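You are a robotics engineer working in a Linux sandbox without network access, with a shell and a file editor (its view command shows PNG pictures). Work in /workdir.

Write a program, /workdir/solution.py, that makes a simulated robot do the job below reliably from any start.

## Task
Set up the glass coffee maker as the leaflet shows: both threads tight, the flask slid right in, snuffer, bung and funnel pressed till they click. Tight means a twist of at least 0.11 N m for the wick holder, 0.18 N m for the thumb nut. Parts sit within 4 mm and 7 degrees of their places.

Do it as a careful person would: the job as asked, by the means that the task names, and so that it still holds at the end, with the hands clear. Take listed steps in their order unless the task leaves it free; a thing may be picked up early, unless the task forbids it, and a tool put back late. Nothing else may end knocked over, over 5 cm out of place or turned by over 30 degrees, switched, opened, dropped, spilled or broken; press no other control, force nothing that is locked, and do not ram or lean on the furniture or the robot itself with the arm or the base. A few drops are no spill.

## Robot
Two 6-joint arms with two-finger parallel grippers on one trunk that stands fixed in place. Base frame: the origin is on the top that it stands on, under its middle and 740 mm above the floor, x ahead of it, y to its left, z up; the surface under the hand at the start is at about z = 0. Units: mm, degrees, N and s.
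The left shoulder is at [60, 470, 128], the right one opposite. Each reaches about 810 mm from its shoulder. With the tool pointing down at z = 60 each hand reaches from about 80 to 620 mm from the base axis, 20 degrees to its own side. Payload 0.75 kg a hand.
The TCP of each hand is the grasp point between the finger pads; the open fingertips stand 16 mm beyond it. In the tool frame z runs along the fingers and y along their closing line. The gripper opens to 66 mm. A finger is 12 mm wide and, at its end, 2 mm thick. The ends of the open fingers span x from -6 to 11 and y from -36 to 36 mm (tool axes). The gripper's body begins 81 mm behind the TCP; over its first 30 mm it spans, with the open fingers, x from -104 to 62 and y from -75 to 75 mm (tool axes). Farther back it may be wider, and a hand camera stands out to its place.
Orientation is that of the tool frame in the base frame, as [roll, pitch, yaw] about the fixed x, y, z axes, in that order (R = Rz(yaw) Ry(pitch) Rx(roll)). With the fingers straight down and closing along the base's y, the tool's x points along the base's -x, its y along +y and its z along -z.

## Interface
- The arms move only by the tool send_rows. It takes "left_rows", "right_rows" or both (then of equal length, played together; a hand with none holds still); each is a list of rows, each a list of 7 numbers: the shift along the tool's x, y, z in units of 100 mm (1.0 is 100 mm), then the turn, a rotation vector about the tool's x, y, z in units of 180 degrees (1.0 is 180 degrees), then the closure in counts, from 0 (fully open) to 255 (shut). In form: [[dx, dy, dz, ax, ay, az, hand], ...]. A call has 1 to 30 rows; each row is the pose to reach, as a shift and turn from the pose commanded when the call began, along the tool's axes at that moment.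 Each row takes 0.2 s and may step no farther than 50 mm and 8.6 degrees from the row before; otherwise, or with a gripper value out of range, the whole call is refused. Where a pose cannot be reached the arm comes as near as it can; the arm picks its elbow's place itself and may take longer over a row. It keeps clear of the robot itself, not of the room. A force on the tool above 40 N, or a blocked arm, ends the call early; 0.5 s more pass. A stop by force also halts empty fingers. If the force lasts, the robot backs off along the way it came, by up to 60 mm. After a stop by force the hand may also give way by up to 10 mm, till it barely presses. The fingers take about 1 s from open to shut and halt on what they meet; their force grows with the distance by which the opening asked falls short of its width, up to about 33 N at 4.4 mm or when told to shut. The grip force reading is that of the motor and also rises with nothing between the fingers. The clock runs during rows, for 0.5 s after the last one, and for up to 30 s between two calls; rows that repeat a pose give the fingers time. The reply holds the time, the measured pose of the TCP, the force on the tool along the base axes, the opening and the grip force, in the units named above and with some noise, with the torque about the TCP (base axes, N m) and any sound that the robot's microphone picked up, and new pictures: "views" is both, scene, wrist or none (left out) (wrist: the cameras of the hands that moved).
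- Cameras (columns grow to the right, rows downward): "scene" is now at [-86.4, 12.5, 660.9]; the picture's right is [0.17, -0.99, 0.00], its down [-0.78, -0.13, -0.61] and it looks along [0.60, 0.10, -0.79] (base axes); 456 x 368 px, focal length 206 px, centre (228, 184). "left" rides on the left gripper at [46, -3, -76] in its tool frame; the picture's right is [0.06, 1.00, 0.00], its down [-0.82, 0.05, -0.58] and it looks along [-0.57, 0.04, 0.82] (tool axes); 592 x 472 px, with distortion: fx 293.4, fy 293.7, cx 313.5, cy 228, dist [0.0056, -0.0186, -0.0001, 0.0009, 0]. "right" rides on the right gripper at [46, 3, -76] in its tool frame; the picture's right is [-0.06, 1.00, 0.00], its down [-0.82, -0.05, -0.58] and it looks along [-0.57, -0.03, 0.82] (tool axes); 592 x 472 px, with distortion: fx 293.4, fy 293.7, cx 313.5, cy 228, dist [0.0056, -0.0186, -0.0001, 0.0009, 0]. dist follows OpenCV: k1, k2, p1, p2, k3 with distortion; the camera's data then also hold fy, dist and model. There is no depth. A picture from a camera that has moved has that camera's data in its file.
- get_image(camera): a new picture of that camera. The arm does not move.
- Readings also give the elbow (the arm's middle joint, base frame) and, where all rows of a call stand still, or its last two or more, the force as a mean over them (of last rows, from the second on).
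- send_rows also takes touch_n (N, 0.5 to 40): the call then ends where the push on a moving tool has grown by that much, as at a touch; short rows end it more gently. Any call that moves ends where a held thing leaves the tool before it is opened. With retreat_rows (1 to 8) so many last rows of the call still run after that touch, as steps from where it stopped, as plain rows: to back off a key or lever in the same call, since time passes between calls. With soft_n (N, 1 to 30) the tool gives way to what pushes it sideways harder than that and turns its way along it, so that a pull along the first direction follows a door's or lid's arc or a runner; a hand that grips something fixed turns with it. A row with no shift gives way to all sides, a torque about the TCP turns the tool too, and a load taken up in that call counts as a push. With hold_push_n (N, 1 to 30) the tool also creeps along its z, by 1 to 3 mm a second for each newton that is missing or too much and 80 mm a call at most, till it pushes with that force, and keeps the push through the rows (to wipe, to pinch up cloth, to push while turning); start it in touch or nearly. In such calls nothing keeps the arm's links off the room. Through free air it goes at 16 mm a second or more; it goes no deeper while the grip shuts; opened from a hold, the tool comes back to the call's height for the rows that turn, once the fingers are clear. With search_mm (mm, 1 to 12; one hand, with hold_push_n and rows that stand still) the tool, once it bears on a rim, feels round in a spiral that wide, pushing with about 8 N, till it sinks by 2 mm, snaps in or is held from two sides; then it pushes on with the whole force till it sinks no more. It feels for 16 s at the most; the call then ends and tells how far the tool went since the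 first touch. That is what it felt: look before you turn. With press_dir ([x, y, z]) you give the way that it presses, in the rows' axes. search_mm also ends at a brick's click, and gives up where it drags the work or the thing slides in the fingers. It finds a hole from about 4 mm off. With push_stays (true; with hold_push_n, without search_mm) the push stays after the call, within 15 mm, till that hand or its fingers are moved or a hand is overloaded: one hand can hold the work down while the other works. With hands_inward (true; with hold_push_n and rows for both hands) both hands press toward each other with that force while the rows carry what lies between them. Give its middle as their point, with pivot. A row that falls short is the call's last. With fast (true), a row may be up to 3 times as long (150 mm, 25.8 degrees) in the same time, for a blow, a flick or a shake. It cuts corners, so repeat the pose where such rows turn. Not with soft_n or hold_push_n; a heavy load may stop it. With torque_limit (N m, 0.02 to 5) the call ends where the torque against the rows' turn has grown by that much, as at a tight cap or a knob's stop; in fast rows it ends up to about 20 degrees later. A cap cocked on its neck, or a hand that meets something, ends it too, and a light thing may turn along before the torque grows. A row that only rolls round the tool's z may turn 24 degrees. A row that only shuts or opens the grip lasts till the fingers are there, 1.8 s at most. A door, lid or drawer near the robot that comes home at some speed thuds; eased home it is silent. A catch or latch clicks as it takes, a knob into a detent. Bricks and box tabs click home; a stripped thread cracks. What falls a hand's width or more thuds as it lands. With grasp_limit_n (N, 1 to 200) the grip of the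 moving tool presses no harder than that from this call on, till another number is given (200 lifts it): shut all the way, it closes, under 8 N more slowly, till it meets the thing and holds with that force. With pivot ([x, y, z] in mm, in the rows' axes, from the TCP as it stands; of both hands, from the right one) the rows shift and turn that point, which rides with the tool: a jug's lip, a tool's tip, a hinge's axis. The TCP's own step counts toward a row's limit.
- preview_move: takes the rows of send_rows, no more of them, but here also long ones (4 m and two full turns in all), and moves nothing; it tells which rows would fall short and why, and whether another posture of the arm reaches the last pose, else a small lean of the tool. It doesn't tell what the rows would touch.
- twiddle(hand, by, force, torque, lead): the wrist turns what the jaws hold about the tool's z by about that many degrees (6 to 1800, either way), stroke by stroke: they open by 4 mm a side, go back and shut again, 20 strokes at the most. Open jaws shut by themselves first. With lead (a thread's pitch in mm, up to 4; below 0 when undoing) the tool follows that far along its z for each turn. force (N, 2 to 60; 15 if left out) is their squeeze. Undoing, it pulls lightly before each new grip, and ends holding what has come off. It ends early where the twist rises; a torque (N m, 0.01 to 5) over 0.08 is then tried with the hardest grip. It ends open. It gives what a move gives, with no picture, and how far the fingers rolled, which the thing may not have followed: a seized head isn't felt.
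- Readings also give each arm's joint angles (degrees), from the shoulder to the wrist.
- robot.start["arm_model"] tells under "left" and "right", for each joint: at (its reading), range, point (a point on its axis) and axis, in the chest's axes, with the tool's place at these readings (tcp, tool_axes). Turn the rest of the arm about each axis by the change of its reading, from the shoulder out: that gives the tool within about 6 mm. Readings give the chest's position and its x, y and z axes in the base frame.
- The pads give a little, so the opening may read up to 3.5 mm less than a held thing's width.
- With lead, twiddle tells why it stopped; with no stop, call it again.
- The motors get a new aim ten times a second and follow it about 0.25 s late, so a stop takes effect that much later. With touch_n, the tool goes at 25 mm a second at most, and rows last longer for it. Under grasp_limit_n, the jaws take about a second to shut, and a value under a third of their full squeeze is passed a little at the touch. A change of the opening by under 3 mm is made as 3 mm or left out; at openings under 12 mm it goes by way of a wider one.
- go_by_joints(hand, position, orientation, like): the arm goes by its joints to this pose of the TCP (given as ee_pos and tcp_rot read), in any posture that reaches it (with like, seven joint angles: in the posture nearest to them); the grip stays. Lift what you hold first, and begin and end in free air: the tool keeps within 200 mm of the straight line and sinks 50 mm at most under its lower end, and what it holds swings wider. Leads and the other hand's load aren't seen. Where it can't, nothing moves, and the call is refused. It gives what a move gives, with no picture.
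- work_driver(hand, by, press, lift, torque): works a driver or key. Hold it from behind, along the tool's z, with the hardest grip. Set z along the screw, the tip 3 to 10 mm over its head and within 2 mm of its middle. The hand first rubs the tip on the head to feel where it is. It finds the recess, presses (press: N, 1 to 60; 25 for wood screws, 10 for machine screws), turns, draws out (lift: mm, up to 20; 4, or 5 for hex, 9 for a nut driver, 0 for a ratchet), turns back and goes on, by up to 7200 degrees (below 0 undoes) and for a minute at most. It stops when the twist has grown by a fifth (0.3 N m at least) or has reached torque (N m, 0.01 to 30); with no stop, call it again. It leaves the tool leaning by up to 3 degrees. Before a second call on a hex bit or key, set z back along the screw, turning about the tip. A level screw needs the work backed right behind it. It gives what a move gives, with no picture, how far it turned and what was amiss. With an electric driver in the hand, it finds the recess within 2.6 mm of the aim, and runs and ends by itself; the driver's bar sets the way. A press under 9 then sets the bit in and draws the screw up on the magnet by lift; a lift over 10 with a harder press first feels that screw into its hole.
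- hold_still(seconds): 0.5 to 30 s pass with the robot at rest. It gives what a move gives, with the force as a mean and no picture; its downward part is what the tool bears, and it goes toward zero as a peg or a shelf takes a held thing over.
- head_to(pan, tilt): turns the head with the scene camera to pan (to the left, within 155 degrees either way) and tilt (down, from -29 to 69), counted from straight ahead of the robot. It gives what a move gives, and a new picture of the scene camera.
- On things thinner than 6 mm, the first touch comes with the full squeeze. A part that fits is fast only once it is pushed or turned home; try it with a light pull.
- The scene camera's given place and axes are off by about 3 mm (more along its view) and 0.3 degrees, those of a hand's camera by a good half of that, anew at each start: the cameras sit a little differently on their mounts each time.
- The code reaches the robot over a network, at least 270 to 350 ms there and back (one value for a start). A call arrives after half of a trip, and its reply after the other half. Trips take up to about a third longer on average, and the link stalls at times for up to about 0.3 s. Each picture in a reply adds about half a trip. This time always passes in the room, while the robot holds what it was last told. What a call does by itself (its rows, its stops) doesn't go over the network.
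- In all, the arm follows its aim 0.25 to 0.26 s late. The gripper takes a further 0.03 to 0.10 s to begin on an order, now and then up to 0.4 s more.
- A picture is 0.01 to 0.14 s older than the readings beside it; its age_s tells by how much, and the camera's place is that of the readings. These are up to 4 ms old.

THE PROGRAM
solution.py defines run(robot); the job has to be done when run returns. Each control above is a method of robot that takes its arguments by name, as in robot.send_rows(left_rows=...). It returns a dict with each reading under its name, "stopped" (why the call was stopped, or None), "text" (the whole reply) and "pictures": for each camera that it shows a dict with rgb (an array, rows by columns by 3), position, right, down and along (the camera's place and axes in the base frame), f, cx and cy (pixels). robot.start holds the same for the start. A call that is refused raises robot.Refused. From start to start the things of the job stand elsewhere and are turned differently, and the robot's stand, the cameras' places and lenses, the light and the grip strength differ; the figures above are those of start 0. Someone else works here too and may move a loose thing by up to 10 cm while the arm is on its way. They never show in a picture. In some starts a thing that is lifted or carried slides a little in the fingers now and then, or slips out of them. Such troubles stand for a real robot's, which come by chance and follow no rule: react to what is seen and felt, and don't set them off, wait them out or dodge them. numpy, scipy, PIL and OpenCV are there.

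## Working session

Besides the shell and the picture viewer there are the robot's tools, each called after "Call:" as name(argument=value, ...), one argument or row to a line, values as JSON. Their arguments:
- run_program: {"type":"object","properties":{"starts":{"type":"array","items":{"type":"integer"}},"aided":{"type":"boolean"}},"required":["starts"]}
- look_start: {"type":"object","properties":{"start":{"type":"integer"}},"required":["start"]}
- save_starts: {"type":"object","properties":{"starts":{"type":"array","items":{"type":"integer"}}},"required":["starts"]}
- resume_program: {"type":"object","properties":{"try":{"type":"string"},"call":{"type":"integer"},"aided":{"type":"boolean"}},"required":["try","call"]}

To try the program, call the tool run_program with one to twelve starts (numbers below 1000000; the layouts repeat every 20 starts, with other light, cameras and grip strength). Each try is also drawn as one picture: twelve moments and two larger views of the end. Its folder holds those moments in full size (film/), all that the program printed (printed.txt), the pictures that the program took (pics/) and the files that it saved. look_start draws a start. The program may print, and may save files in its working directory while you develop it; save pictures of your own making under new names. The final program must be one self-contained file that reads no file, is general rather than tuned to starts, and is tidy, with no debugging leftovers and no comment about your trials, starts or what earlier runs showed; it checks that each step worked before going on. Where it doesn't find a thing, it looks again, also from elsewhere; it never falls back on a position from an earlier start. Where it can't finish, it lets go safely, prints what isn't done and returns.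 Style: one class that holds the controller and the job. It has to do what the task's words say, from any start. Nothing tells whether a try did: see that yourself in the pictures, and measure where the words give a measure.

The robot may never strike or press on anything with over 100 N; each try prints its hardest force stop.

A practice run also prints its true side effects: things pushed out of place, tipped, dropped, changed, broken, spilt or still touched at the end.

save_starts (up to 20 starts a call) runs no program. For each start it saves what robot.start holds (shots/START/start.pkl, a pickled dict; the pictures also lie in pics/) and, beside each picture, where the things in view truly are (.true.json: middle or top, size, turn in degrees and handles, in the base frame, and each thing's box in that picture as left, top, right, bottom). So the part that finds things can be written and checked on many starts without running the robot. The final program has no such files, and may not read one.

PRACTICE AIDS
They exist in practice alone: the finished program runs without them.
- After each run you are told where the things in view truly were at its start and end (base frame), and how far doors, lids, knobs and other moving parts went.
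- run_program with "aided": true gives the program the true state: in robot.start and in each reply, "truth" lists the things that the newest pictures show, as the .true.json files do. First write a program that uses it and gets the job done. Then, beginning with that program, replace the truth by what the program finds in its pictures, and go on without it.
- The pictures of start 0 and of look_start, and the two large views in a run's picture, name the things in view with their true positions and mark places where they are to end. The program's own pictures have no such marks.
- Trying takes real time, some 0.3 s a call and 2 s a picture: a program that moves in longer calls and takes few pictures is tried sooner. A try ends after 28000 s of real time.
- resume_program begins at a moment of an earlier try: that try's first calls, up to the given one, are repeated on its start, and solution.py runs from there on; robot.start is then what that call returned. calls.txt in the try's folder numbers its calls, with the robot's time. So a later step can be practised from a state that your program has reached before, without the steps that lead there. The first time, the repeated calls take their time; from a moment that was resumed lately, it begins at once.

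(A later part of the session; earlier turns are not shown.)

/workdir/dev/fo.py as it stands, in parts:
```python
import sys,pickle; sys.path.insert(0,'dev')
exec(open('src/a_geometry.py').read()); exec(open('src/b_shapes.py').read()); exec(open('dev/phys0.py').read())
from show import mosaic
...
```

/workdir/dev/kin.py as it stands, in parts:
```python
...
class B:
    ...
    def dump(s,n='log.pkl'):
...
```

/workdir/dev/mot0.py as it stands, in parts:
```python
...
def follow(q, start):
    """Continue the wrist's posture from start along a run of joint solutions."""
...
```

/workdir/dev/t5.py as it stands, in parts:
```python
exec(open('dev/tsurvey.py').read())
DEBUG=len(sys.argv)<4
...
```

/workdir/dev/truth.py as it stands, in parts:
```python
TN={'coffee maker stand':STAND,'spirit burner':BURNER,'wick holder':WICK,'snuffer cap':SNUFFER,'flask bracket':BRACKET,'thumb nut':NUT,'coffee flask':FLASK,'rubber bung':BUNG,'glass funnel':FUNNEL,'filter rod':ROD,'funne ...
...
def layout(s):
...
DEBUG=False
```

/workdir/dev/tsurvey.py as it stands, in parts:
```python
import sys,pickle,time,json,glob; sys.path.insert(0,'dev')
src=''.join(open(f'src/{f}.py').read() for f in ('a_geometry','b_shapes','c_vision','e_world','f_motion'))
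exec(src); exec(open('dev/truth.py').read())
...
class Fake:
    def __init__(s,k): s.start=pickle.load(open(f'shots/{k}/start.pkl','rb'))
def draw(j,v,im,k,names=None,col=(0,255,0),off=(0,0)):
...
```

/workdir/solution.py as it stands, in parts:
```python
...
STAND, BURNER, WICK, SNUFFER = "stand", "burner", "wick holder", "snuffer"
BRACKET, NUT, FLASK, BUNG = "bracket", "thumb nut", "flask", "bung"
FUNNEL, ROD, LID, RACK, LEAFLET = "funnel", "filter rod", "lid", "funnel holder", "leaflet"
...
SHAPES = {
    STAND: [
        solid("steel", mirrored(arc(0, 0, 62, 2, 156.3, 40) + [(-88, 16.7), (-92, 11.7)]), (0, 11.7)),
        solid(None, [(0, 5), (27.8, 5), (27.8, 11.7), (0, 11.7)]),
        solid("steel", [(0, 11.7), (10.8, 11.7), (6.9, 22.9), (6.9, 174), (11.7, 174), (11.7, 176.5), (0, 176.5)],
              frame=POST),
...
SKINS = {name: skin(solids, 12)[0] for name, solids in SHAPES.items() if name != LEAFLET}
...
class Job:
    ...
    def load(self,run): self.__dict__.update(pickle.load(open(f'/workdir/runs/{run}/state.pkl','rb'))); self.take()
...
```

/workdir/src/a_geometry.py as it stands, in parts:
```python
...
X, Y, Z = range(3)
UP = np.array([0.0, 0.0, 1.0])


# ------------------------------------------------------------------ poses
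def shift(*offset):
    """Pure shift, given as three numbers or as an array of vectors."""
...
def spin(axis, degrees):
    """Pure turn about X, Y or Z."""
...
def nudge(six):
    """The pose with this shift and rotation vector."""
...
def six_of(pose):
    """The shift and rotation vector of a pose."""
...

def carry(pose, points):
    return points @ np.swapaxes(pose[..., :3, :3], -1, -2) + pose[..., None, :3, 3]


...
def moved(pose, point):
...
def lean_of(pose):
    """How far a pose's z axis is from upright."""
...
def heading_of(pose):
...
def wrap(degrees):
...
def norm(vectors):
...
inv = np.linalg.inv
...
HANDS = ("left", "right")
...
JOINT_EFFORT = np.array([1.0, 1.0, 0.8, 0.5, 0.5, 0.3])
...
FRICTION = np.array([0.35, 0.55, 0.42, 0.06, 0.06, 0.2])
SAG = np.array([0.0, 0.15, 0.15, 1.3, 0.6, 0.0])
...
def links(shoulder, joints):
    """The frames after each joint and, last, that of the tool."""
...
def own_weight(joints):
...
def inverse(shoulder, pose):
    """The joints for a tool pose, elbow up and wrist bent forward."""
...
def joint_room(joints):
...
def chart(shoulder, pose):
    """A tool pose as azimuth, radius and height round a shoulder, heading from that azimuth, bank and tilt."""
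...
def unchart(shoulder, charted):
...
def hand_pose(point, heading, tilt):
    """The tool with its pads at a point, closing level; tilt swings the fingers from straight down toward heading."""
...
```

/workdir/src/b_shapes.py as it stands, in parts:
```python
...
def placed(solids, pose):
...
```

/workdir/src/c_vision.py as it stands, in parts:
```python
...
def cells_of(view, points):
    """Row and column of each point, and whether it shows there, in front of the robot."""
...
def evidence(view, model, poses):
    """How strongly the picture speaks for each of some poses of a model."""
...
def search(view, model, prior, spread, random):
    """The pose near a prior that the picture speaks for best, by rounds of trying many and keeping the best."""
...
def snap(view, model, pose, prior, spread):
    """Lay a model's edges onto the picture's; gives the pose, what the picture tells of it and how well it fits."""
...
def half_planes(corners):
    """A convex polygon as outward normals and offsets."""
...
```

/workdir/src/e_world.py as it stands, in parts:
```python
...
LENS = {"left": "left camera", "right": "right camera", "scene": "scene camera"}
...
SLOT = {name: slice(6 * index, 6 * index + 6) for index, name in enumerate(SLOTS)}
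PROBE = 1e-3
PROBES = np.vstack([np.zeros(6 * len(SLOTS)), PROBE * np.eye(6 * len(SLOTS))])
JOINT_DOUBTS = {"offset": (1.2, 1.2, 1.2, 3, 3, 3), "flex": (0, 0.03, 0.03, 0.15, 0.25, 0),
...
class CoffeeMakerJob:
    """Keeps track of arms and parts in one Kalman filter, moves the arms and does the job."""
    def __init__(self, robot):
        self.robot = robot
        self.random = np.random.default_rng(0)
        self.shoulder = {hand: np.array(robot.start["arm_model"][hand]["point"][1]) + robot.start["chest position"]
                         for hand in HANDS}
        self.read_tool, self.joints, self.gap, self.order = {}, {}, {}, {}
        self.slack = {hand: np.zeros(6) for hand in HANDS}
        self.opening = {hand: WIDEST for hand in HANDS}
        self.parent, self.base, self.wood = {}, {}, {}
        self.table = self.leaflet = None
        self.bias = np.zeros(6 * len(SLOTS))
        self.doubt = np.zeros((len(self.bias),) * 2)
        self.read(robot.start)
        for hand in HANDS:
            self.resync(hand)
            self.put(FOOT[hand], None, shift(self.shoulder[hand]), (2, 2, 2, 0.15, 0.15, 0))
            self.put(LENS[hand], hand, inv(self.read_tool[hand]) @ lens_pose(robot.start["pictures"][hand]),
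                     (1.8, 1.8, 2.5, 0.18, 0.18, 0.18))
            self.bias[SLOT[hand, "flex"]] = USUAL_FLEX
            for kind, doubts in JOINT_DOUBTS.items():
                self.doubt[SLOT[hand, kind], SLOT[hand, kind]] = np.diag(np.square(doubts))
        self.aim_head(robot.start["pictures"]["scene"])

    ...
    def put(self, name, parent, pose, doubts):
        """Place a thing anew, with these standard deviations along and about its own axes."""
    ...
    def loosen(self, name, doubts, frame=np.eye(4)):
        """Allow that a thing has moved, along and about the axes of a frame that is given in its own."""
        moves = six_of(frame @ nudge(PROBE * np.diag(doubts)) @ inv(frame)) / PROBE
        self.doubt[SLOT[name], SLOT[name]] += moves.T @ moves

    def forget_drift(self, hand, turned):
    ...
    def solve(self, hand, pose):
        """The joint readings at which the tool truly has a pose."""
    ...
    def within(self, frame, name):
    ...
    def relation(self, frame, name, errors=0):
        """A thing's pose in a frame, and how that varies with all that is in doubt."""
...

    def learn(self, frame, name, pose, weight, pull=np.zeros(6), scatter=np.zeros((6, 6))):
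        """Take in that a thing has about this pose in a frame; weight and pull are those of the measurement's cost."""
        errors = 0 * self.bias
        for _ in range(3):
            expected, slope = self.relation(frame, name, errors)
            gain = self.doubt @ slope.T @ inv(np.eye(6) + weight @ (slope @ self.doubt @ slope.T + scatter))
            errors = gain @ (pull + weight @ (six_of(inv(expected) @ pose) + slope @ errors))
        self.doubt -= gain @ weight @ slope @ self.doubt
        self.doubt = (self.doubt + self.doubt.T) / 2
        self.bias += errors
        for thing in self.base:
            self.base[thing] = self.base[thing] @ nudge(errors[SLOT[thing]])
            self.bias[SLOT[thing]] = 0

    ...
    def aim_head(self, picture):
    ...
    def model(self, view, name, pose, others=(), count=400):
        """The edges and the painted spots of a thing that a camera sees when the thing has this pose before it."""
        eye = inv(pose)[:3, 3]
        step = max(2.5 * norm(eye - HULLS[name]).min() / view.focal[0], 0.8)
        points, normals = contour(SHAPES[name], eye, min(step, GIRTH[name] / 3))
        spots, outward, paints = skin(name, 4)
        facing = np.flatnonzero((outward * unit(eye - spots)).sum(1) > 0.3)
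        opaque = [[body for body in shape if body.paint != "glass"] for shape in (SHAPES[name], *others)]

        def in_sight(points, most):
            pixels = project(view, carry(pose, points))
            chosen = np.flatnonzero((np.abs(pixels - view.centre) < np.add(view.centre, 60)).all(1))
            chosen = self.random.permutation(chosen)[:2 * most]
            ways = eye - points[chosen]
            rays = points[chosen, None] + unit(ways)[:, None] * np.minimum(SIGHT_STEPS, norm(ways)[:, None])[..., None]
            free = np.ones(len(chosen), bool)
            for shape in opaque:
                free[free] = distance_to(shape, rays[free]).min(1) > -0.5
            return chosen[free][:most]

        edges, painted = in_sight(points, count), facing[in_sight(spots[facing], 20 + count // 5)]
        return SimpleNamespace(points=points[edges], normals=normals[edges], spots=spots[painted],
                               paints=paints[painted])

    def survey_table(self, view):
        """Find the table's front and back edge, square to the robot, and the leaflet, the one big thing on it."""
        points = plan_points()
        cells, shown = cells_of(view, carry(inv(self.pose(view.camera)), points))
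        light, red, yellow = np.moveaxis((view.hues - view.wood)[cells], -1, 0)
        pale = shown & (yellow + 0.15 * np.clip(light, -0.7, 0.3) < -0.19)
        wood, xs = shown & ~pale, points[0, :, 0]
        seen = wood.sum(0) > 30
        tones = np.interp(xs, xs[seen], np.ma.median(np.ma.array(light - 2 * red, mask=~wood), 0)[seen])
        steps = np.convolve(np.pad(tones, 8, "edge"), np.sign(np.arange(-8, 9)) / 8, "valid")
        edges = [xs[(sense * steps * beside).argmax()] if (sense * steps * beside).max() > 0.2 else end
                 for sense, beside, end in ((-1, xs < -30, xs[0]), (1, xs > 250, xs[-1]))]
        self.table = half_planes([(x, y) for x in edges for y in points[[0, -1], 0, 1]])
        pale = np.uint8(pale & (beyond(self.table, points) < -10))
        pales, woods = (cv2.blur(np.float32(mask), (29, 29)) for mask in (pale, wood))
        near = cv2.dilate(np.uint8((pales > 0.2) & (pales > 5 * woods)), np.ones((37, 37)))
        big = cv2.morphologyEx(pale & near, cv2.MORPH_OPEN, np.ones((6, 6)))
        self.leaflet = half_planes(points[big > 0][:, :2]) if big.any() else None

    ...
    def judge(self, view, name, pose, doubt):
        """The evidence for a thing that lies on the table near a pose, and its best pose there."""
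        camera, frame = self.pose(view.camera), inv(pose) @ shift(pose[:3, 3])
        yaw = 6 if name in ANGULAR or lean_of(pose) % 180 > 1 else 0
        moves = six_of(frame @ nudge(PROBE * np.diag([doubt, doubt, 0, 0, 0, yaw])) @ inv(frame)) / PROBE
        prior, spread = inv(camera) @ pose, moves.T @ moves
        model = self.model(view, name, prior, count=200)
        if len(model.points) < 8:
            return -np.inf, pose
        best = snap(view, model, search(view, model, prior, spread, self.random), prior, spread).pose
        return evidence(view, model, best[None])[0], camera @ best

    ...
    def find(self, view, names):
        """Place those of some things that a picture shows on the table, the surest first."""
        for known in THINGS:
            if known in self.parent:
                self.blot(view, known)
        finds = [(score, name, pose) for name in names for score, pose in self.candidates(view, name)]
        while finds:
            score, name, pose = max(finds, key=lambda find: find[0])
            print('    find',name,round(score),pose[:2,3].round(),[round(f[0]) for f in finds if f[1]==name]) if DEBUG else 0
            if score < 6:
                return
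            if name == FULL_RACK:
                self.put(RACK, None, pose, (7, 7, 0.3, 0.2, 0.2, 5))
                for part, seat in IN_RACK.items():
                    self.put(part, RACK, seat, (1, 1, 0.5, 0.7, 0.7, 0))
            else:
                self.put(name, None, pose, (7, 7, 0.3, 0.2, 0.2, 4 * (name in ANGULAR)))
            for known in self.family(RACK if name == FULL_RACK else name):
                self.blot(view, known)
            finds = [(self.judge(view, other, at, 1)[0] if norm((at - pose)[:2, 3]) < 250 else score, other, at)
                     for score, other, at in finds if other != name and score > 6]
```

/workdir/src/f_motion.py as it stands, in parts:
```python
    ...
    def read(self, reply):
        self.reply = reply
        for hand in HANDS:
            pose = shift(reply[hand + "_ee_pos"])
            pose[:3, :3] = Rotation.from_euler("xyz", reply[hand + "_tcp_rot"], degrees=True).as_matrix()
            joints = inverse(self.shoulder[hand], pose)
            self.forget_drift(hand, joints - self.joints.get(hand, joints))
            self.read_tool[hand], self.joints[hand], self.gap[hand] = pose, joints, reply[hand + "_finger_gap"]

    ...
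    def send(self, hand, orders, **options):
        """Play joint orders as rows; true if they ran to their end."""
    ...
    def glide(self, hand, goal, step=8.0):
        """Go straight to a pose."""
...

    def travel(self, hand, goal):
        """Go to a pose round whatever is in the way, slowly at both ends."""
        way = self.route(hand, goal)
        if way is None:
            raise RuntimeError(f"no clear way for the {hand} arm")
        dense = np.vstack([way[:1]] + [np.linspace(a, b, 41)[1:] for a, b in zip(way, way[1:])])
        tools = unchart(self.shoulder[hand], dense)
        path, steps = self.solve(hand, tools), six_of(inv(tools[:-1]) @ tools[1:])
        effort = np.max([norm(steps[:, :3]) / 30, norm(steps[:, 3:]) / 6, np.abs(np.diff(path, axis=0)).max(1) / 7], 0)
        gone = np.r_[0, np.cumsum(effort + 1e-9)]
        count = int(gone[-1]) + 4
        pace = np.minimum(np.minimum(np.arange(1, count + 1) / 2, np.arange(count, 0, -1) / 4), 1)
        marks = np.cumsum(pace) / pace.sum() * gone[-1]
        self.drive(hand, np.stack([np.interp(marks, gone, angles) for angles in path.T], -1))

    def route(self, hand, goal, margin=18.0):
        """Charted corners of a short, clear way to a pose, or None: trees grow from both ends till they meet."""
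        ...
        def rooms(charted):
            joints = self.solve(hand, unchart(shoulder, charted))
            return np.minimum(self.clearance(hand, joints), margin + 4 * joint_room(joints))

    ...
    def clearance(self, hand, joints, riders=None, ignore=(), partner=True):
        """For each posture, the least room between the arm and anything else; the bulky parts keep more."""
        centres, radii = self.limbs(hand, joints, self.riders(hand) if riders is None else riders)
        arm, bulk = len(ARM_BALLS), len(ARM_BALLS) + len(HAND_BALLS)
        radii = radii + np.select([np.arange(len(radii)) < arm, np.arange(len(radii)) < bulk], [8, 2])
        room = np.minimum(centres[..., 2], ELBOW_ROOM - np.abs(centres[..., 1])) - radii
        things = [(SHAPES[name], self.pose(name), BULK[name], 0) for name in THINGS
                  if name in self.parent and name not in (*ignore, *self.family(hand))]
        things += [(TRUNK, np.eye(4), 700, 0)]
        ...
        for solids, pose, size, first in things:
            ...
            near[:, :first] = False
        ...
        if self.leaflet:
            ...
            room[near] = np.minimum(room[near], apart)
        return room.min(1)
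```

```bash
cd /workdir; df -h . | tail -1
python3 - <<'EOF'
p='src/a_geometry.py'; s=open(p).read()
s=s.replace('''def carry(pose, points):''','''def scatter(doubts, frame=np.eye(4)):
    """The covariance of a pose, from standard deviations along and about the axes of a frame given in its own."""
    moves = six_of(frame @ nudge(PROBE * np.diag(doubts)) @ inv(frame)) / PROBE
    return moves.T @ moves


def facing(point, direction):
    """A frame at a point with its z axis along a direction."""
    return (shift(point) @ spin(Z, np.degrees(np.arctan2(direction[1], direction[0])))
            @ spin(Y, np.degrees(np.arctan2(norm(direction[:2]), direction[2]))))


def carry(pose, points):''')
s=s.replace("UP = np.array([0.0, 0.0, 1.0])\n","UP = np.array([0.0, 0.0, 1.0])\nPROBE = 1e-3\n")
open(p,'w').write(s)

p='src/e_world.py'; s=open(p).read()
s=s.replace("PROBE = 1e-3\n","")
s=s.replace('''        moves = six_of(frame @ nudge(PROBE * np.diag(doubts)) @ inv(frame)) / PROBE
        self.doubt[SLOT[name], SLOT[name]] += moves.T @ moves
''','''        self.doubt[SLOT[name], SLOT[name]] += scatter(doubts, frame)
''')
s=s.replace("pull=np.zeros(6), scatter=np.zeros((6, 6))):","pull=np.zeros(6), noise=np.zeros((6, 6))):").replace("slope.T + scatter))","slope.T + noise))")
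s=s.replace('''        moves = six_of(frame @ nudge(PROBE * np.diag([doubt, doubt, 0, 0, 0, yaw])) @ inv(frame)) / PROBE
        prior, spread = inv(camera) @ pose, moves.T @ moves
''','''        prior, spread = inv(camera) @ pose, scatter([doubt, doubt, 0, 0, 0, yaw], frame)
''')
s=s.replace("        facing = np.flatnonzero((outward","        front = np.flatnonzero((outward").replace("facing[in_sight(spots[facing],","front[in_sight(spots[front],")
s=s.replace('''    def survey_table(self, view):''','''    def sight(self, view, name):
        """Find a thing in a picture near where it is thought to be, and learn from that; true if it is there."""
        prior, slope = self.relation(view.camera, name)
        others = [placed(SHAPES[other], self.within(name, other)) for other in THINGS if other in self.parent
                  and other != name and norm(self.within(name, other)[:3, 3]) < BULK[name] + BULK[other] + 80]
        model = self.model(view, name, prior, others)
        if cells_of(view, carry(prior, model.points))[1].sum() < 16:
            return False
        middle = model.points.mean(0)
        ray, size = middle - inv(prior)[:3, 3], np.sqrt(np.mean(norm(model.points - middle) ** 2))
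        slip = 0.12 + 0.15 * norm(ray) / view.focal[0]
        noise = scatter(slip * np.array([1, 1, norm(ray) / size, 80 / size, 80 / size, 60 / size]), facing(middle, ray))
        spread = slope @ self.doubt @ slope.T + noise
        pose = search(view, model, prior, spread, self.random)
        model = self.model(view, name, pose, others)
        fit = snap(view, model, pose, prior, spread)
        self.last = fit, model, evidence(view, model, fit.pose[None])[0], prior, spread
        if fit.shown < 16 or fit.fit < 0.4:
            return False
        self.learn(view.camera, name, fit.pose, fit.weight, fit.pull, noise)
        return True

    def look(self, camera, names):
        """Take a picture and sight things in it, in this order; gives those that are there."""
        view = self.view(camera)
        return [name for name in names if name in self.parent and self.sight(view, name)]

    def survey_table(self, view):''')
s=s.replace("            print('    find',name,round(score),pose[:2,3].round(),[round(f[0]) for f in finds if f[1]==name]) if DEBUG else 0\n","")
open(p,'w').write(s)

p='src/f_motion.py'; s=open(p).read()
s=s.replace("np.minimum(self.clearance(hand, joints), margin","np.minimum(self.clearance(hand, joints).min(1), margin")
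s=s.replace("        return room.min(1)\n","        return room\n")
s=s.replace("For each posture, the least room between the arm and anything else; the bulky parts keep more.","For each posture and ball of an arm, its room from anything else; the bulky balls keep more.")
s+='''
    def trouble(self, hand, poses, **surroundings):
        """For each row of tool poses, how near its worst one comes to a joint's end or to anything else."""
        joints = self.solve(hand, poses)
        slack = joint_room(joints).min(1)
        costs = np.where(slack > 0, 15 * np.exp(-np.abs(slack) / 3), np.inf)
        for first in range(0, (slack > 0).sum(), 50):
            rows = np.flatnonzero(slack > 0)[first:first + 50]
            room = self.clearance(hand, joints[rows].reshape(-1, 6), **surroundings).reshape(len(rows), -1)
            costs[rows] += np.where(room.min(1) > 0, np.sqrt((3000 * np.exp(-np.abs(room) / 2.5)).sum(1)), np.inf)
        return costs

    def go_to_best(self, hand, poses, costs):
        """Travel to the cheapest of some poses that a way leads to; gives its index."""
        costs = costs + self.random.normal(size=len(costs)) * self.daring
        for _ in range(4):
            best = costs.argmin()
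            if costs[best] == np.inf:
                break
            way = self.route(hand, poses[best])
            if way is not None:
                self.follow(hand, way)
                return best
            costs[norm(six_of(inv(poses[best]) @ poses) * [1, 1, 1, 3, 3, 3]) < 90] = np.inf
        raise RuntimeError(f"no clear way for the {hand} arm")
'''
s=s.replace('''    def travel(self, hand, goal):
        """Go to a pose round whatever is in the way, slowly at both ends."""
        way = self.route(hand, goal)
        if way is None:
            raise RuntimeError(f"no clear way for the {hand} arm")
''','''    def follow(self, hand, way):
        """Go along a charted way, slowly at both ends."""
''')
open(p,'w').write(s)
p='src/e_world.py'; s=open(p).read()
s=s.replace("        self.table = self.leaflet = None\n","        self.table = self.leaflet = None\n        self.daring = 0\n")
open(p,'w').write(s)
EOF
cat > src/g_survey.py <<'EOF'

    # ---------------------------------------------------------- searching

    def park(self, hand):
        """Raise a hand over its own side of the table."""
        inward = -np.sign(self.shoulder[hand][1])
        poses = unchart(self.shoulder[hand], np.array([(inward * azimuth, radius, 280, 0, 0, 20)
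                                                       for azimuth in (10, 30) for radius in (330, 400)]))
        if norm(self.pose(hand)[:3, 3] - poses[0, :3, 3]) > 40:
            self.go_to_best(hand, poses, self.trouble(hand, poses[:, None]) + np.arange(len(poses)))

    def hand_for(self, point):
        return "left" if point[1] > 0 else "right"

    def peer(self, hand, point, distance, heading=None):
        """Bring a hand's camera to look down at a point from about this far."""
        headings, tilts, backs = np.mgrid[-180:180:15, -30:31:15, 0:161:40].reshape(3, -1)
        poses = hand_pose(point, headings, tilts) @ shift(np.outer(distance - 80 + backs, [0.25, 0, -1]))
        turned = norm((self.solve(hand, poses) - self.joints[hand]) * JOINT_EFFORT)
        wanted = turned if heading is None else np.abs(wrap(headings - heading))
        self.go_to_best(hand, poses, self.trouble(hand, poses[:, None]) + backs / 8 + np.abs(tilts + 15) / 10 + wanted / 20)

    def overview(self):
        """A picture of the whole table, with the hands out of the way."""
        for hand in HANDS:
            self.park(hand)
        return self.view("scene")

    def begin(self):
        for hand in HANDS:
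            self.glide(hand, shift(0, 0, 380 - self.pose(hand)[2, 3]) @ self.pose(hand), step=20)
        self.read(self.robot.head_to(pan=0, tilt=66))
        self.aim_head(self.reply["pictures"]["scene"])
        view = self.overview()
        self.survey_table(view)
        self.find(view, (STAND, LID, FLASK, BUNG, BURNER, BRACKET))
        self.find(view, (FULL_RACK,))
EOF
cat > dev/harness.py <<'EOF'


import pickle, time, os, copy, traceback, resource
exec(open('/workdir/dev/truth.py').read())
KEYS=('parent','base','bias','doubt','joints','gap','opening','table','leaflet','wood','read_tool','order','slack','shoulder')
class Dev(CoffeeMakerJob):
    def __init__(self,robot):
        self.truth={}; self.calls=0; self.nlook=0; self.t0=time.time(); self.file=open('looks.pkl','wb'); self.tag=''
        CoffeeMakerJob.__init__(self,robot)
    def take(self,r):
        for t in r.get('truth',[]):
            if t['name'] in TN: self.truth[TN[t['name']]]=t
    def read(self,r):
        CoffeeMakerJob.read(self,r); self.take(r)
        odd=[l for l in r['text'].split('\n') if l and not l.startswith(('left_','right_','clock','chest','head','truth','left joints','right joints','taken'))]
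        if odd and self.calls: print('   ~',r['clock'],*[o[:200] for o in odd],flush=True)
        self.calls+=1
    def state(self): return copy.deepcopy({k:getattr(self,k) for k in KEYS})
    def view(self,camera,picture=None):
        r=self.robot.get_image(camera=camera); self.calls+=1; self.take(r); p=r['pictures'][camera]; self.nlook+=1
        pickle.dump(dict(camera=camera,picture={**p,'rgb':cv2.imencode('.png',p['rgb'])[1]},state=self.state(),truth=r.get('truth'),tag=self.tag,call=self.calls-1),self.file); self.file.flush()
        print(f"  look {self.nlook-1} {camera} call {self.calls-1} t{self.reply['clock']:.0f} wall {time.time()-self.t0:.0f}",flush=True)
        return CoffeeMakerJob.view(self,camera,p)
    def err(self,n):
        t=self.truth.get(n)
        if t is None: return ''
        c=moved(self.pose(n),(SKINS[n].min(0)+SKINS[n].max(0))/2*[n in ANGULAR,0,1])
        return f"err{(c-t['centre']).round(1)} tilt {lean_of(self.pose(n)):.1f}/{t['tilt']}"+(f" yaw {wrap(heading_of(self.pose(n))-t['yaw']):.1f}" if n in ANGULAR else '')
    def sight(self,view,name):
        self.last=None; ok=CoffeeMakerJob.sight(self,view,name)
        if self.last:
            f,m,e,prior,spread=self.last; d=six_of(inv(prior)@f.pose)
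            print(f"    {name:13s}{'ok' if ok else 'NO'} n{f.shown} fit{f.fit:.2f} ev{e:.0f} chi{d@np.linalg.solve(spread,d):.0f} d{norm(f.pose[:3,3]):.0f} mv{d.round(1)}",self.err(name),flush=True)
        return ok
EOF
cat > dev/m1.py <<'EOF'

def run(robot):
    j=Dev(robot); print('pid',os.getpid(),time.time())
    try:
        j.begin(); print({n:j.err(n) for n in THINGS if n in j.parent})
        big=[STAND,LID,BUNG,BURNER,FLASK,BRACKET]
        for h in HANDS:
            S=j.pose(STAND)[:3,3]
            j.peer(h,S,300); j.look(h,big)
            for n in ((RACK,LID,BUNG) if j.hand_for(j.pose(FLASK)[:3,3])==h else (WICK,SNUFFER,NUT)):
                if n in j.truth:
                    j.peer(h,np.array(j.truth[n]['centre'])*[1,1,.5],260); j.look(h,big)
            j.peer(h,S,200,heading=heading_of(j.pose(h))+180+100); j.look(h,big)
            for g in (40,20,0):
                j.opening[h]=g; j.send(h,j.order[h][None]); j.look(h,big)
            j.opening[h]=66; j.park(h); print(h,j.bias[SLOT[h,'offset']],np.sqrt(np.diag(j.doubt)[SLOT[h,'offset']]))
    except Exception: traceback.print_exc()
    print('end',time.time(),time.process_time(),resource.getrusage(0).ru_maxrss)
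EOF
cat > mk.sh <<'EOF'
cat src/[a-z]_*.py ${1:+dev/harness.py dev/$1.py} > solution.py; python3 -c "import solution"
EOF
sed -i "s/for f in ('a_geometry','b_shapes','c_vision','e_world','f_motion'))/for f in sorted(f[4:-3] for f in glob.glob('src\/[a-y]_*.py')))/" dev/tsurvey.py
cat > dev/fake.py <<'EOF'
class Kin:
    """perfect kinematic robot, no pictures but the start's"""
    def __init__(s,k):
        s.start=pickle.load(open(f'shots/{k}/start.pkl','rb')); s.r=dict(s.start); s.r['stopped']=None; s.r['text']=''; s.rows=0; s.calls=0; s.width={}
        s.sh={'left':np.array([60.,470,128]),'right':np.array([60.,-470,128])}; s.q={}; s.cmd={}
        for h in HANDS:
            T=shift(s.r[h+'_ee_pos']); T[:3,:3]=Rotation.from_euler('xyz',s.r[h+'_tcp_rot'],degrees=True).as_matrix()
            s.q[h]=inverse(s.sh[h],T); s.cmd[h]=links(s.sh[h],s.q[h]-SAG*own_weight(s.q[h]))[6]
    def send_rows(s,**a):
        s.calls+=1
        for h in HANDS:
            if h+'_rows' in a:
                R=np.array(a[h+'_rows']); s.rows+=len(R); T=s.cmd[h]@nudge(R[:,:6]*np.repeat([100,180],3)); s.cmd[h]=T[-1]
                for q in inverse(s.sh[h],T):
                    q=q+SAG*own_weight(q+SAG*own_weight(q)); assert np.abs(q-s.q[h]).max()<25,(q,s.q[h]); s.q[h]=np.clip(s.q[h],q-FRICTION,q+FRICTION)
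                T=links(s.sh[h],s.q[h])[6]; s.r[h+'_ee_pos']=T[:3,3]; s.r[h+'_tcp_rot']=Rotation.from_matrix(T[:3,:3]).as_euler('xyz',degrees=True); s.r[h+'_finger_gap']=max(66*(1-R[-1,6]/255),s.width.get(h,0))
        s.r['clock']=s.rows*.2+s.calls*.85
        return dict(s.r)
    def head_to(s,**a): return dict(s.r)
    def get_image(s,camera): return s.start
EOF
cat > dev/t6.py <<'EOF'
exec(open('dev/tsurvey.py').read()); exec(open('dev/fake.py').read())
for s in map(int,sys.argv[1:]):
    t0=time.time(); r=Kin(s); j=CoffeeMakerJob(r); L=layout(s); v=j.view('scene'); j.survey_table(v); j.find=lambda *a:0; j.survey_table=lambda *a:0
    j.begin()
    for n in THINGS: j.put(n,None,L[n],np.zeros(6))
    for h in HANDS:
        for n in (STAND,)+((RACK,LID,BUNG) if j.hand_for(j.pose(FLASK)[:3,3])==h else (WICK,SNUFFER,NUT)):
            j.peer(h,L[n][:3,3],260); print(h,n,chart(j.shoulder[h],j.pose(h)).round(),norm(j.within(LENS[h],n)[:3,3]).round(),r.rows,round(time.time()-t0,1))
        j.park(h)
EOF
python3 dev/t6.py 1 0
```

```text
/dev/vda        252G  2.9G   79G   4% /
left stand [-71. 491.  65. 116.   0. -15.] 279.0 63 0.4
left funnel holder [-73. 217.  57.  88.   0. -30.] 280.0 77 0.5
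left lid [-38. 238.  65.  53.  -0. -15.] 280.0 86 0.7
left bung [-52. 471.  65. 127.   0. -15.] 279.0 101 0.8
right stand [  71.  496.   65. -131.    0.  -15.] 280.0 148 1.2
right wick holder [  58.  557.   65. -148.   -0.  -15.] 280.0 158 1.3
right snuffer [ 37. 252.  65. -22.   0. -15.] 280.0 181 1.5
right thumb nut [ 40. 146.  65. -10.   0. -15.] 280.0 189 1.6
left stand [-45. 559.  65. 135.   0. -15.] 279.0 67 0.3
left funnel holder [-20. 372.  58.  50.  -0. -30.] 279.0 86 0.6
left lid [ -7. 531.  65. 127.   0. -15.] 279.0 106 0.7
left bung [-34. 600.  57. 139.  -0. -30.] 279.0 120 0.8
right stand [ 44. 547.  42.  46.   0.  30.] 321.0 164 1.0
right wick holder [ 38. 572.  12.  22.  -0.  30.] 280.0 174 1.0
right snuffer [ 22. 499.  42.  23.  -0.  15.] 280.0 184 2.1
right thumb nut [ 17. 413.  65.  43.   0. -15.] 280.0 194 2.2
```

```bash
cd /workdir; sh mk.sh m1
```

```text
(no output)
```

Call:
run_program(
  starts=[1,20,17,9],
  aided=true,
)

```text
start 1: the program ran to its end; ended at 2 s after 1 calls; force stops 0; side effects: none; picture: runs/036_start1/film.png
truly, at the start (base frame, mm): coffee maker stand middle [221.0, -12.0, 104.0], turned 94.0 degrees; spirit burner middle [297.0, -221.0, 18.0], turned 106.0 degrees; flask bracket middle [101.0, -177.0, 10.0], turned 104.0 degrees; coffee flask middle [233.0, 204.0, 63.0], turned 69.0 degrees; filter rod middle [100.0, 288.0, 75.0], turned 57.0 degrees; funnel lid middle [243.0, 323.0, 17.0], turned 119.0 degrees; wick holder middle [354.0, 8.0, 14.0], turned 67.0 degrees; snuffer cap middle [257.0, -321.0, 9.0], turned 61.0 degrees; thumb nut middle [168.0, -379.0, 12.0], turned 70.0 degrees; rubber bung middle [351.0, 95.0, 12.0], turned 110.0 degrees; glass funnel middle [56.0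, 221.0, 127.0], turned 57.0 degrees; funnel holder middle [70.0, 248.0, 65.0], turned 57.0 degrees
truly, at the end (base frame, mm): coffee maker stand middle [221.0, -12.0, 104.0], turned 94.0 degrees; spirit burner middle [297.0, -221.0, 18.0], turned 106.0 degrees; flask bracket middle [101.0, -177.0, 10.0], turned 104.0 degrees; coffee flask middle [233.0, 204.0, 63.0], turned 69.0 degrees; filter rod middle [100.0, 288.0, 75.0], turned 57.0 degrees; funnel lid middle [243.0, 323.0, 17.0], turned 119.0 degrees; wick holder middle [354.0, 8.0, 14.0], turned 67.0 degrees; snuffer cap middle [257.0, -321.0, 9.0], turned 61.0 degrees; thumb nut middle [168.0, -379.0, 12.0], turned 70.0 degrees; rubber bung middle [351.0, 95.0, 12.0], turned 110.0 degrees; glass funnel middle [56.0, 221.0, 127.0], turned 57.0 degrees; funnel holder middle [70.0, 248.0, 65.0], turned 57.0 degrees
pid 5006 1798356276.4426203
   ~ 1.5 left hand out of reach, approached as far as the arm can: row 4 (row 4: joint 5 at its end (1 is at the shoulder); short by 6.0 mm and 0.0 degrees)
Traceback (most recent call last):
  File "solution.py", line 1138, in run
    j.begin(); print({n:j.err(n) for n in THINGS if n in j.parent})
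    ~~~~~~~^^
  File "solution.py", line 1093, in begin
    self.glide(hand, shift(0, 0, 380 - self.pose(hand)[2, 3]) @ self.pose(hand), step=20)
    ~~~~~~~~~~^^^^^^^^^^^^^^^^^^^^^^^^^^^^^^^^^^^^^^^^^^^^^^^^^^^^^^^^^^^^^^^^^^^^^^^^^^^
  File "solution.py", line 917, in glide
    self.drive(hand, self.solve(hand, line(self.pose(hand), goal, step, 3)))
    ~~~~~~~~~~^^^^^^^^^^^^^^^^^^^^^^^^^^^^^^^^^^^^^^^^^^^^^^^^^^^^^^^^^^^^^^
  File "solution.py", line 913, in drive
    raise RuntimeError(f"the {hand} arm was stopped: {self.reply['stopped'] or 'out of reach'}")
RuntimeError: the left arm was stopped: out of reach
end 1798356277.0203152 0.991636019 102348

start 20: the program ran to its end; ended at 2 s after 1 calls; force stops 0; side effects: none; picture: runs/036_start20/film.png
truly, at the start (base frame, mm): coffee maker stand middle [453.0, 55.0, 104.0], turned 81.0 degrees; spirit burner middle [502.0, -86.0, 18.0], turned 71.0 degrees; flask bracket middle [481.0, -243.0, 10.0], turned 75.0 degrees; coffee flask middle [527.0, 266.0, 63.0], turned 58.0 degrees; filter rod middle [384.0, 361.0, 75.0], turned 69.0 degrees; funnel lid middle [590.0, 402.0, 17.0], turned 74.0 degrees; wick holder middle [579.0, -5.0, 14.0], turned 120.0 degrees; snuffer cap middle [588.0, -217.0, 9.0], turned 84.0 degrees; thumb nut middle [452.0, -352.0, 12.0], turned 68.0 degrees; rubber bung middle [569.0, 77.0, 12.0], turned 67.0 degrees; glass funnel middle [355.0, 286.0, 127.0], turned 69.0 degrees; leaflet middle [174.0, -92.0, 133.0], turned 92.0 degrees; funnel holder middle [362.0, 315.0, 65.0], turned 69.0 degrees
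truly, at the end (base frame, mm): coffee maker stand middle [453.0, 55.0, 104.0], turned 81.0 degrees; spirit burner middle [502.0, -86.0, 18.0], turned 71.0 degrees; flask bracket middle [481.0, -243.0, 10.0], turned 75.0 degrees; coffee flask middle [527.0, 266.0, 63.0], turned 58.0 degrees; filter rod middle [384.0, 361.0, 75.0], turned 69.0 degrees; funnel lid middle [590.0, 402.0, 17.0], turned 74.0 degrees; wick holder middle [579.0, -5.0, 14.0], turned 120.0 degrees; snuffer cap middle [588.0, -217.0, 9.0], turned 84.0 degrees; thumb nut middle [452.0, -352.0, 12.0], turned 68.0 degrees; rubber bung middle [569.0, 77.0, 12.0], turned 67.0 degrees; glass funnel middle [355.0, 286.0, 127.0], turned 69.0 degrees; leaflet middle [174.0, -92.0, 133.0], turned 92.0 degrees; funnel holder middle [362.0, 315.0, 65.0], turned 69.0 degrees
pid 5014 1798356276.4995599
   ~ 1.5 left hand out of reach, approached as far as the arm can: row 4 (row 4: joint 5 at its end (1 is at the shoulder); short by 6.0 mm and 0.0 degrees)
Traceback (most recent call last):
  File "solution.py", line 1138, in run
    j.begin(); print({n:j.err(n) for n in THINGS if n in j.parent})
    ~~~~~~~^^
  File "solution.py", line 1093, in begin
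    self.glide(hand, shift(0, 0, 380 - self.pose(hand)[2, 3]) @ self.pose(hand), step=20)
    ~~~~~~~~~~^^^^^^^^^^^^^^^^^^^^^^^^^^^^^^^^^^^^^^^^^^^^^^^^^^^^^^^^^^^^^^^^^^^^^^^^^^^
  File "solution.py", line 917, in glide
    self.drive(hand, self.solve(hand, line(self.pose(hand), goal, step, 3)))
    ~~~~~~~~~~^^^^^^^^^^^^^^^^^^^^^^^^^^^^^^^^^^^^^^^^^^^^^^^^^^^^^^^^^^^^^^
  File "solution.py", line 913, in drive
    raise RuntimeError(f"the {hand} arm was stopped: {self.reply['stopped'] or 'out of reach'}")
RuntimeError: the left arm was stopped: out of reach
end 1798356277.0895185 0.934312777 102340

start 17: the program ran to its end; ended at 1 s after 1 calls; force stops 0; side effects: none; picture: runs/036_start17/film.png
truly, at the start (base frame, mm): coffee maker stand middle [205.0, -12.0, 104.0], turned -130.0 degrees; spirit burner middle [-26.0, 125.0, 18.0], turned -89.0 degrees; flask bracket middle [151.0, 172.0, 10.0], turned -62.0 degrees; coffee flask middle [112.0, -210.0, 63.0], turned -106.0 degrees; filter rod middle [278.0, -371.0, 75.0], turned -123.0 degrees; funnel lid middle [9.0, -322.0, 17.0], turned -107.0 degrees; wick holder middle [44.0, 101.0, 14.0], turned -114.0 degrees; snuffer cap middle [15.0, 208.0, 9.0], turned -71.0 degrees; thumb nut middle [110.0, 301.0, 12.0], turned -63.0 degrees; rubber bung middle [49.0, -94.0, 12.0], turned -108.0 degrees; glass funnel middle [321.0, -304.0, 127.0], turned -123.0 degrees; leaflet middle [499.0, 55.0, 133.0], turned -98.0 degrees; funnel holder middle [308.0, -331.0, 65.0], turned -123.0 degrees
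truly, at the end (base frame, mm): coffee maker stand middle [205.0, -12.0, 104.0], turned -130.0 degrees; spirit burner middle [-26.0, 125.0, 18.0], turned -89.0 degrees; flask bracket middle [151.0, 172.0, 10.0], turned -62.0 degrees; coffee flask middle [112.0, -210.0, 63.0], turned -106.0 degrees; filter rod middle [278.0, -371.0, 75.0], turned -123.0 degrees; funnel lid middle [9.0, -322.0, 17.0], turned -107.0 degrees; wick holder middle [44.0, 101.0, 14.0], turned -114.0 degrees; snuffer cap middle [15.0, 208.0, 9.0], turned -71.0 degrees; thumb nut middle [110.0, 301.0, 12.0], turned -63.0 degrees; rubber bung middle [49.0, -94.0, 12.0], turned -108.0 degrees; glass funnel middle [321.0, -304.0, 127.0], turned -123.0 degrees; leaflet middle [499.0, 55.0, 133.0], turned -98.0 degrees; funnel holder middle [308.0, -331.0, 65.0], turned -123.0 degrees
pid 4990 1798356275.83196
   ~ 1.3 left hand out of reach, approached as far as the arm can: row 3 (row 3: joint 5 at its end (1 is at the shoulder); short by 8.0 mm and 0.0 degrees)
Traceback (most recent call last):
  File "solution.py", line 1138, in run
    j.begin(); print({n:j.err(n) for n in THINGS if n in j.parent})
    ~~~~~~~^^
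  File "solution.py", line 1093, in begin
    self.glide(hand, shift(0, 0, 380 - self.pose(hand)[2, 3]) @ self.pose(hand), step=20)
    ~~~~~~~~~~^^^^^^^^^^^^^^^^^^^^^^^^^^^^^^^^^^^^^^^^^^^^^^^^^^^^^^^^^^^^^^^^^^^^^^^^^^^
  File "solution.py", line 917, in glide
    self.drive(hand, self.solve(hand, line(self.pose(hand), goal, step, 3)))
    ~~~~~~~~~~^^^^^^^^^^^^^^^^^^^^^^^^^^^^^^^^^^^^^^^^^^^^^^^^^^^^^^^^^^^^^^
  File "solution.py", line 913, in drive
    raise RuntimeError(f"the {hand} arm was stopped: {self.reply['stopped'] or 'out of reach'}")
RuntimeError: the left arm was stopped: out of reach
end 1798356276.3502812 0.917452758 102404

start 9: the program ran to its end; ended at 1 s after 1 calls; force stops 0; side effects: none; picture: runs/036_start9/film.png
truly, at the start (base frame, mm): coffee maker stand middle [201.0, -10.0, 104.0], turned 83.0 degrees; spirit burner middle [309.0, -216.0, 18.0], turned 76.0 degrees; flask bracket middle [193.0, -228.0, 10.0], turned 71.0 degrees; coffee flask middle [231.0, 193.0, 63.0], turned 110.0 degrees; filter rod middle [34.0, 308.0, 75.0], turned 109.0 degrees; funnel lid middle [360.0, 212.0, 17.0], turned 86.0 degrees; wick holder middle [346.0, -16.0, 14.0], turned 82.0 degrees; snuffer cap middle [369.0, -272.0, 9.0], turned 96.0 degrees; thumb nut middle [175.0, -351.0, 12.0], turned 92.0 degrees; rubber bung middle [341.0, 62.0, 12.0], turned 70.0 degrees; glass funnel middle [60.0, 233.0, 127.0], turned 109.0 degrees; funnel holder middle [46.0, 260.0, 65.0], turned 109.0 degrees
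truly, at the end (base frame, mm): coffee maker stand middle [201.0, -10.0, 104.0], turned 83.0 degrees; spirit burner middle [309.0, -216.0, 18.0], turned 76.0 degrees; flask bracket middle [193.0, -228.0, 10.0], turned 71.0 degrees; coffee flask middle [231.0, 193.0, 63.0], turned 110.0 degrees; filter rod middle [34.0, 308.0, 75.0], turned 109.0 degrees; funnel lid middle [360.0, 212.0, 17.0], turned 86.0 degrees; wick holder middle [346.0, -16.0, 14.0], turned 82.0 degrees; snuffer cap middle [369.0, -272.0, 9.0], turned 96.0 degrees; thumb nut middle [175.0, -351.0, 12.0], turned 92.0 degrees; rubber bung middle [341.0, 62.0, 12.0], turned 70.0 degrees; glass funnel middle [60.0, 233.0, 127.0], turned 109.0 degrees; funnel holder middle [46.0, 260.0, 65.0], turned 109.0 degrees
pid 5011 1798356276.550174
   ~ 1.3 left hand out of reach, approached as far as the arm can: row 3 (row 3: joint 5 at its end (1 is at the shoulder); short by 7.0 mm and 0.0 degrees)
Traceback (most recent call last):
  File "solution.py", line 1138, in run
    j.begin(); print({n:j.err(n) for n in THINGS if n in j.parent})
    ~~~~~~~^^
  File "solution.py", line 1093, in begin
    self.glide(hand, shift(0, 0, 380 - self.pose(hand)[2, 3]) @ self.pose(hand), step=20)
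    ~~~~~~~~~~^^^^^^^^^^^^^^^^^^^^^^^^^^^^^^^^^^^^^^^^^^^^^^^^^^^^^^^^^^^^^^^^^^^^^^^^^^^
  File "solution.py", line 917, in glide
    self.drive(hand, self.solve(hand, line(self.pose(hand), goal, step, 3)))
    ~~~~~~~~~~^^^^^^^^^^^^^^^^^^^^^^^^^^^^^^^^^^^^^^^^^^^^^^^^^^^^^^^^^^^^^^
  File "solution.py", line 913, in drive
    raise RuntimeError(f"the {hand} arm was stopped: {self.reply['stopped'] or 'out of reach'}")
RuntimeError: the left arm was stopped: out of reach
end 1798356277.089615 1.002001987 102312
```

```bash
cd /workdir; python3 - <<'EOF'
p='src/g_survey.py'; s=open(p).read()
s=s.replace('''        for hand in HANDS:
            self.glide(hand, shift(0, 0, 380 - self.pose(hand)[2, 3]) @ self.pose(hand), step=20)
''','')
open(p,'w').write(s)
p='src/e_world.py'; s=open(p).read()
s=s.replace("        self.table = self.leaflet = None\n","        self.table = None\n        self.leaflet = half_planes([(x, y) for x in (-400, 800) for y in (-340, 340)])  # till it is found: anywhere\n")
open(p,'w').write(s)
EOF
cat > dev/t7.py <<'EOF'
exec(open('dev/tsurvey.py').read()); exec(open('dev/fake.py').read())
for s in range(40):
    t0=time.time(); r=Kin(s); j=CoffeeMakerJob(r)
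    for h in HANDS: j.park(h)
    print(s,[chart(j.shoulder[h],j.pose(h))[:2].round().tolist() for h in HANDS],r.rows,round(time.time()-t0,1),end=' | ')
EOF
python3 dev/t7.py; sh mk.sh m1
```

```text
0 [[-10.0, 330.0], [10.0, 330.0]] 33 0.1 | 1 [[-10.0, 330.0], [10.0, 330.0]] 30 0.1 | 2 [[-10.0, 330.0], [10.0, 330.0]] 19 0.1 | 3 [[-10.0, 330.0], [10.0, 330.0]] 20 0.1 | 4 [[-10.0, 330.0], [10.0, 330.0]] 33 0.1 | 5 [[-10.0, 330.0], [10.0, 330.0]] 33 0.1 | 6 [[-10.0, 330.0], [10.0, 330.0]] 18 0.1 | 7 [[-10.0, 330.0], [10.0, 330.0]] 30 0.1 | 8 [[-10.0, 330.0], [10.0, 330.0]] 20 0.1 | 9 [[-10.0, 330.0], [10.0, 330.0]] 31 0.1 | 10 [[-10.0, 330.0], [10.0, 330.0]] 31 0.1 | 11 [[-10.0, 330.0], [10.0, 330.0]] 31 0.1 | 12 [[-10.0, 330.0], [10.0, 330.0]] 17 0.1 | 13 [[-10.0, 330.0], [10.0, 330.0]] 31 0.1 | 14 [[-10.0, 330.0], [10.0, 330.0]] 19 0.1 | 15 [[-10.0, 330.0], [10.0, 330.0]] 17 0.1 | 16 [[-10.0, 330.0], [10.0, 330.0]] 33 0.1 | 17 [[-10.0, 330.0], [10.0, 330.0]] 32 0.1 | 18 [[-10.0, 330.0], [10.0, 330.0]] 20 0.1 | 19 [[-10.0, 330.0], [10.0, 330.0]] 19 0.1 | 20 [[-10.0, 330.0], [10.0, 330.0]] 32 0.1 | 21 [[-10.0, 330.0], [10.0, 330.0]] 33 0.1 | 22 [[-10.0, 330.0], [10.0, 330.0]] 17 0.1 | 23 [[-10.0, 330.0], [10.0, 330.0]] 22 0.1 | 24 [[-10.0, 330.0], [10.0, 330.0]] 33 0.1 | 25 [[-10.0, 330.0], [10.0, 330.0]] 31 0.1 | 26 [[-10.0, 330.0], [10.0, 330.0]] 17 0.1 | 27 [[-10.0, 330.0], [10.0, 330.0]] 29 0.1 | 28 [[-10.0, 330.0], [10.0, 330.0]] 17 0.1 | 29 [[-10.0, 330.0], [10.0, 330.0]] 31 0.1 | 30 [[-10.0, 330.0], [10.0, 330.0]] 33 0.1 | 31 [[-10.0, 330.0], [10.0, 330.0]] 31 0.1 | 32 [[-10.0, 330.0], [10.0, 330.0]] 20 0.1 | 33 [[-10.0, 330.0], [10.0, 330.0]] 22 0.1 | 34 [[-10.0, 330.0], [10.0, 330.0]] 17 0.1 | 35 [[-10.0, 330.0], [10.0, 330.0]] 18 0.1 | 36 [[-10.0, 330.0], [10.0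, 330.0]] 30 0.1 | 37 [[-10.0, 330.0], [10.0, 330.0]] 30 0.1 | 38 [[-10.0, 330.0], [10.0, 330.0]] 22 0.1 | 39 [[-10.0, 330.0], [10.0, 330.0]] 20 0.1 | 
```

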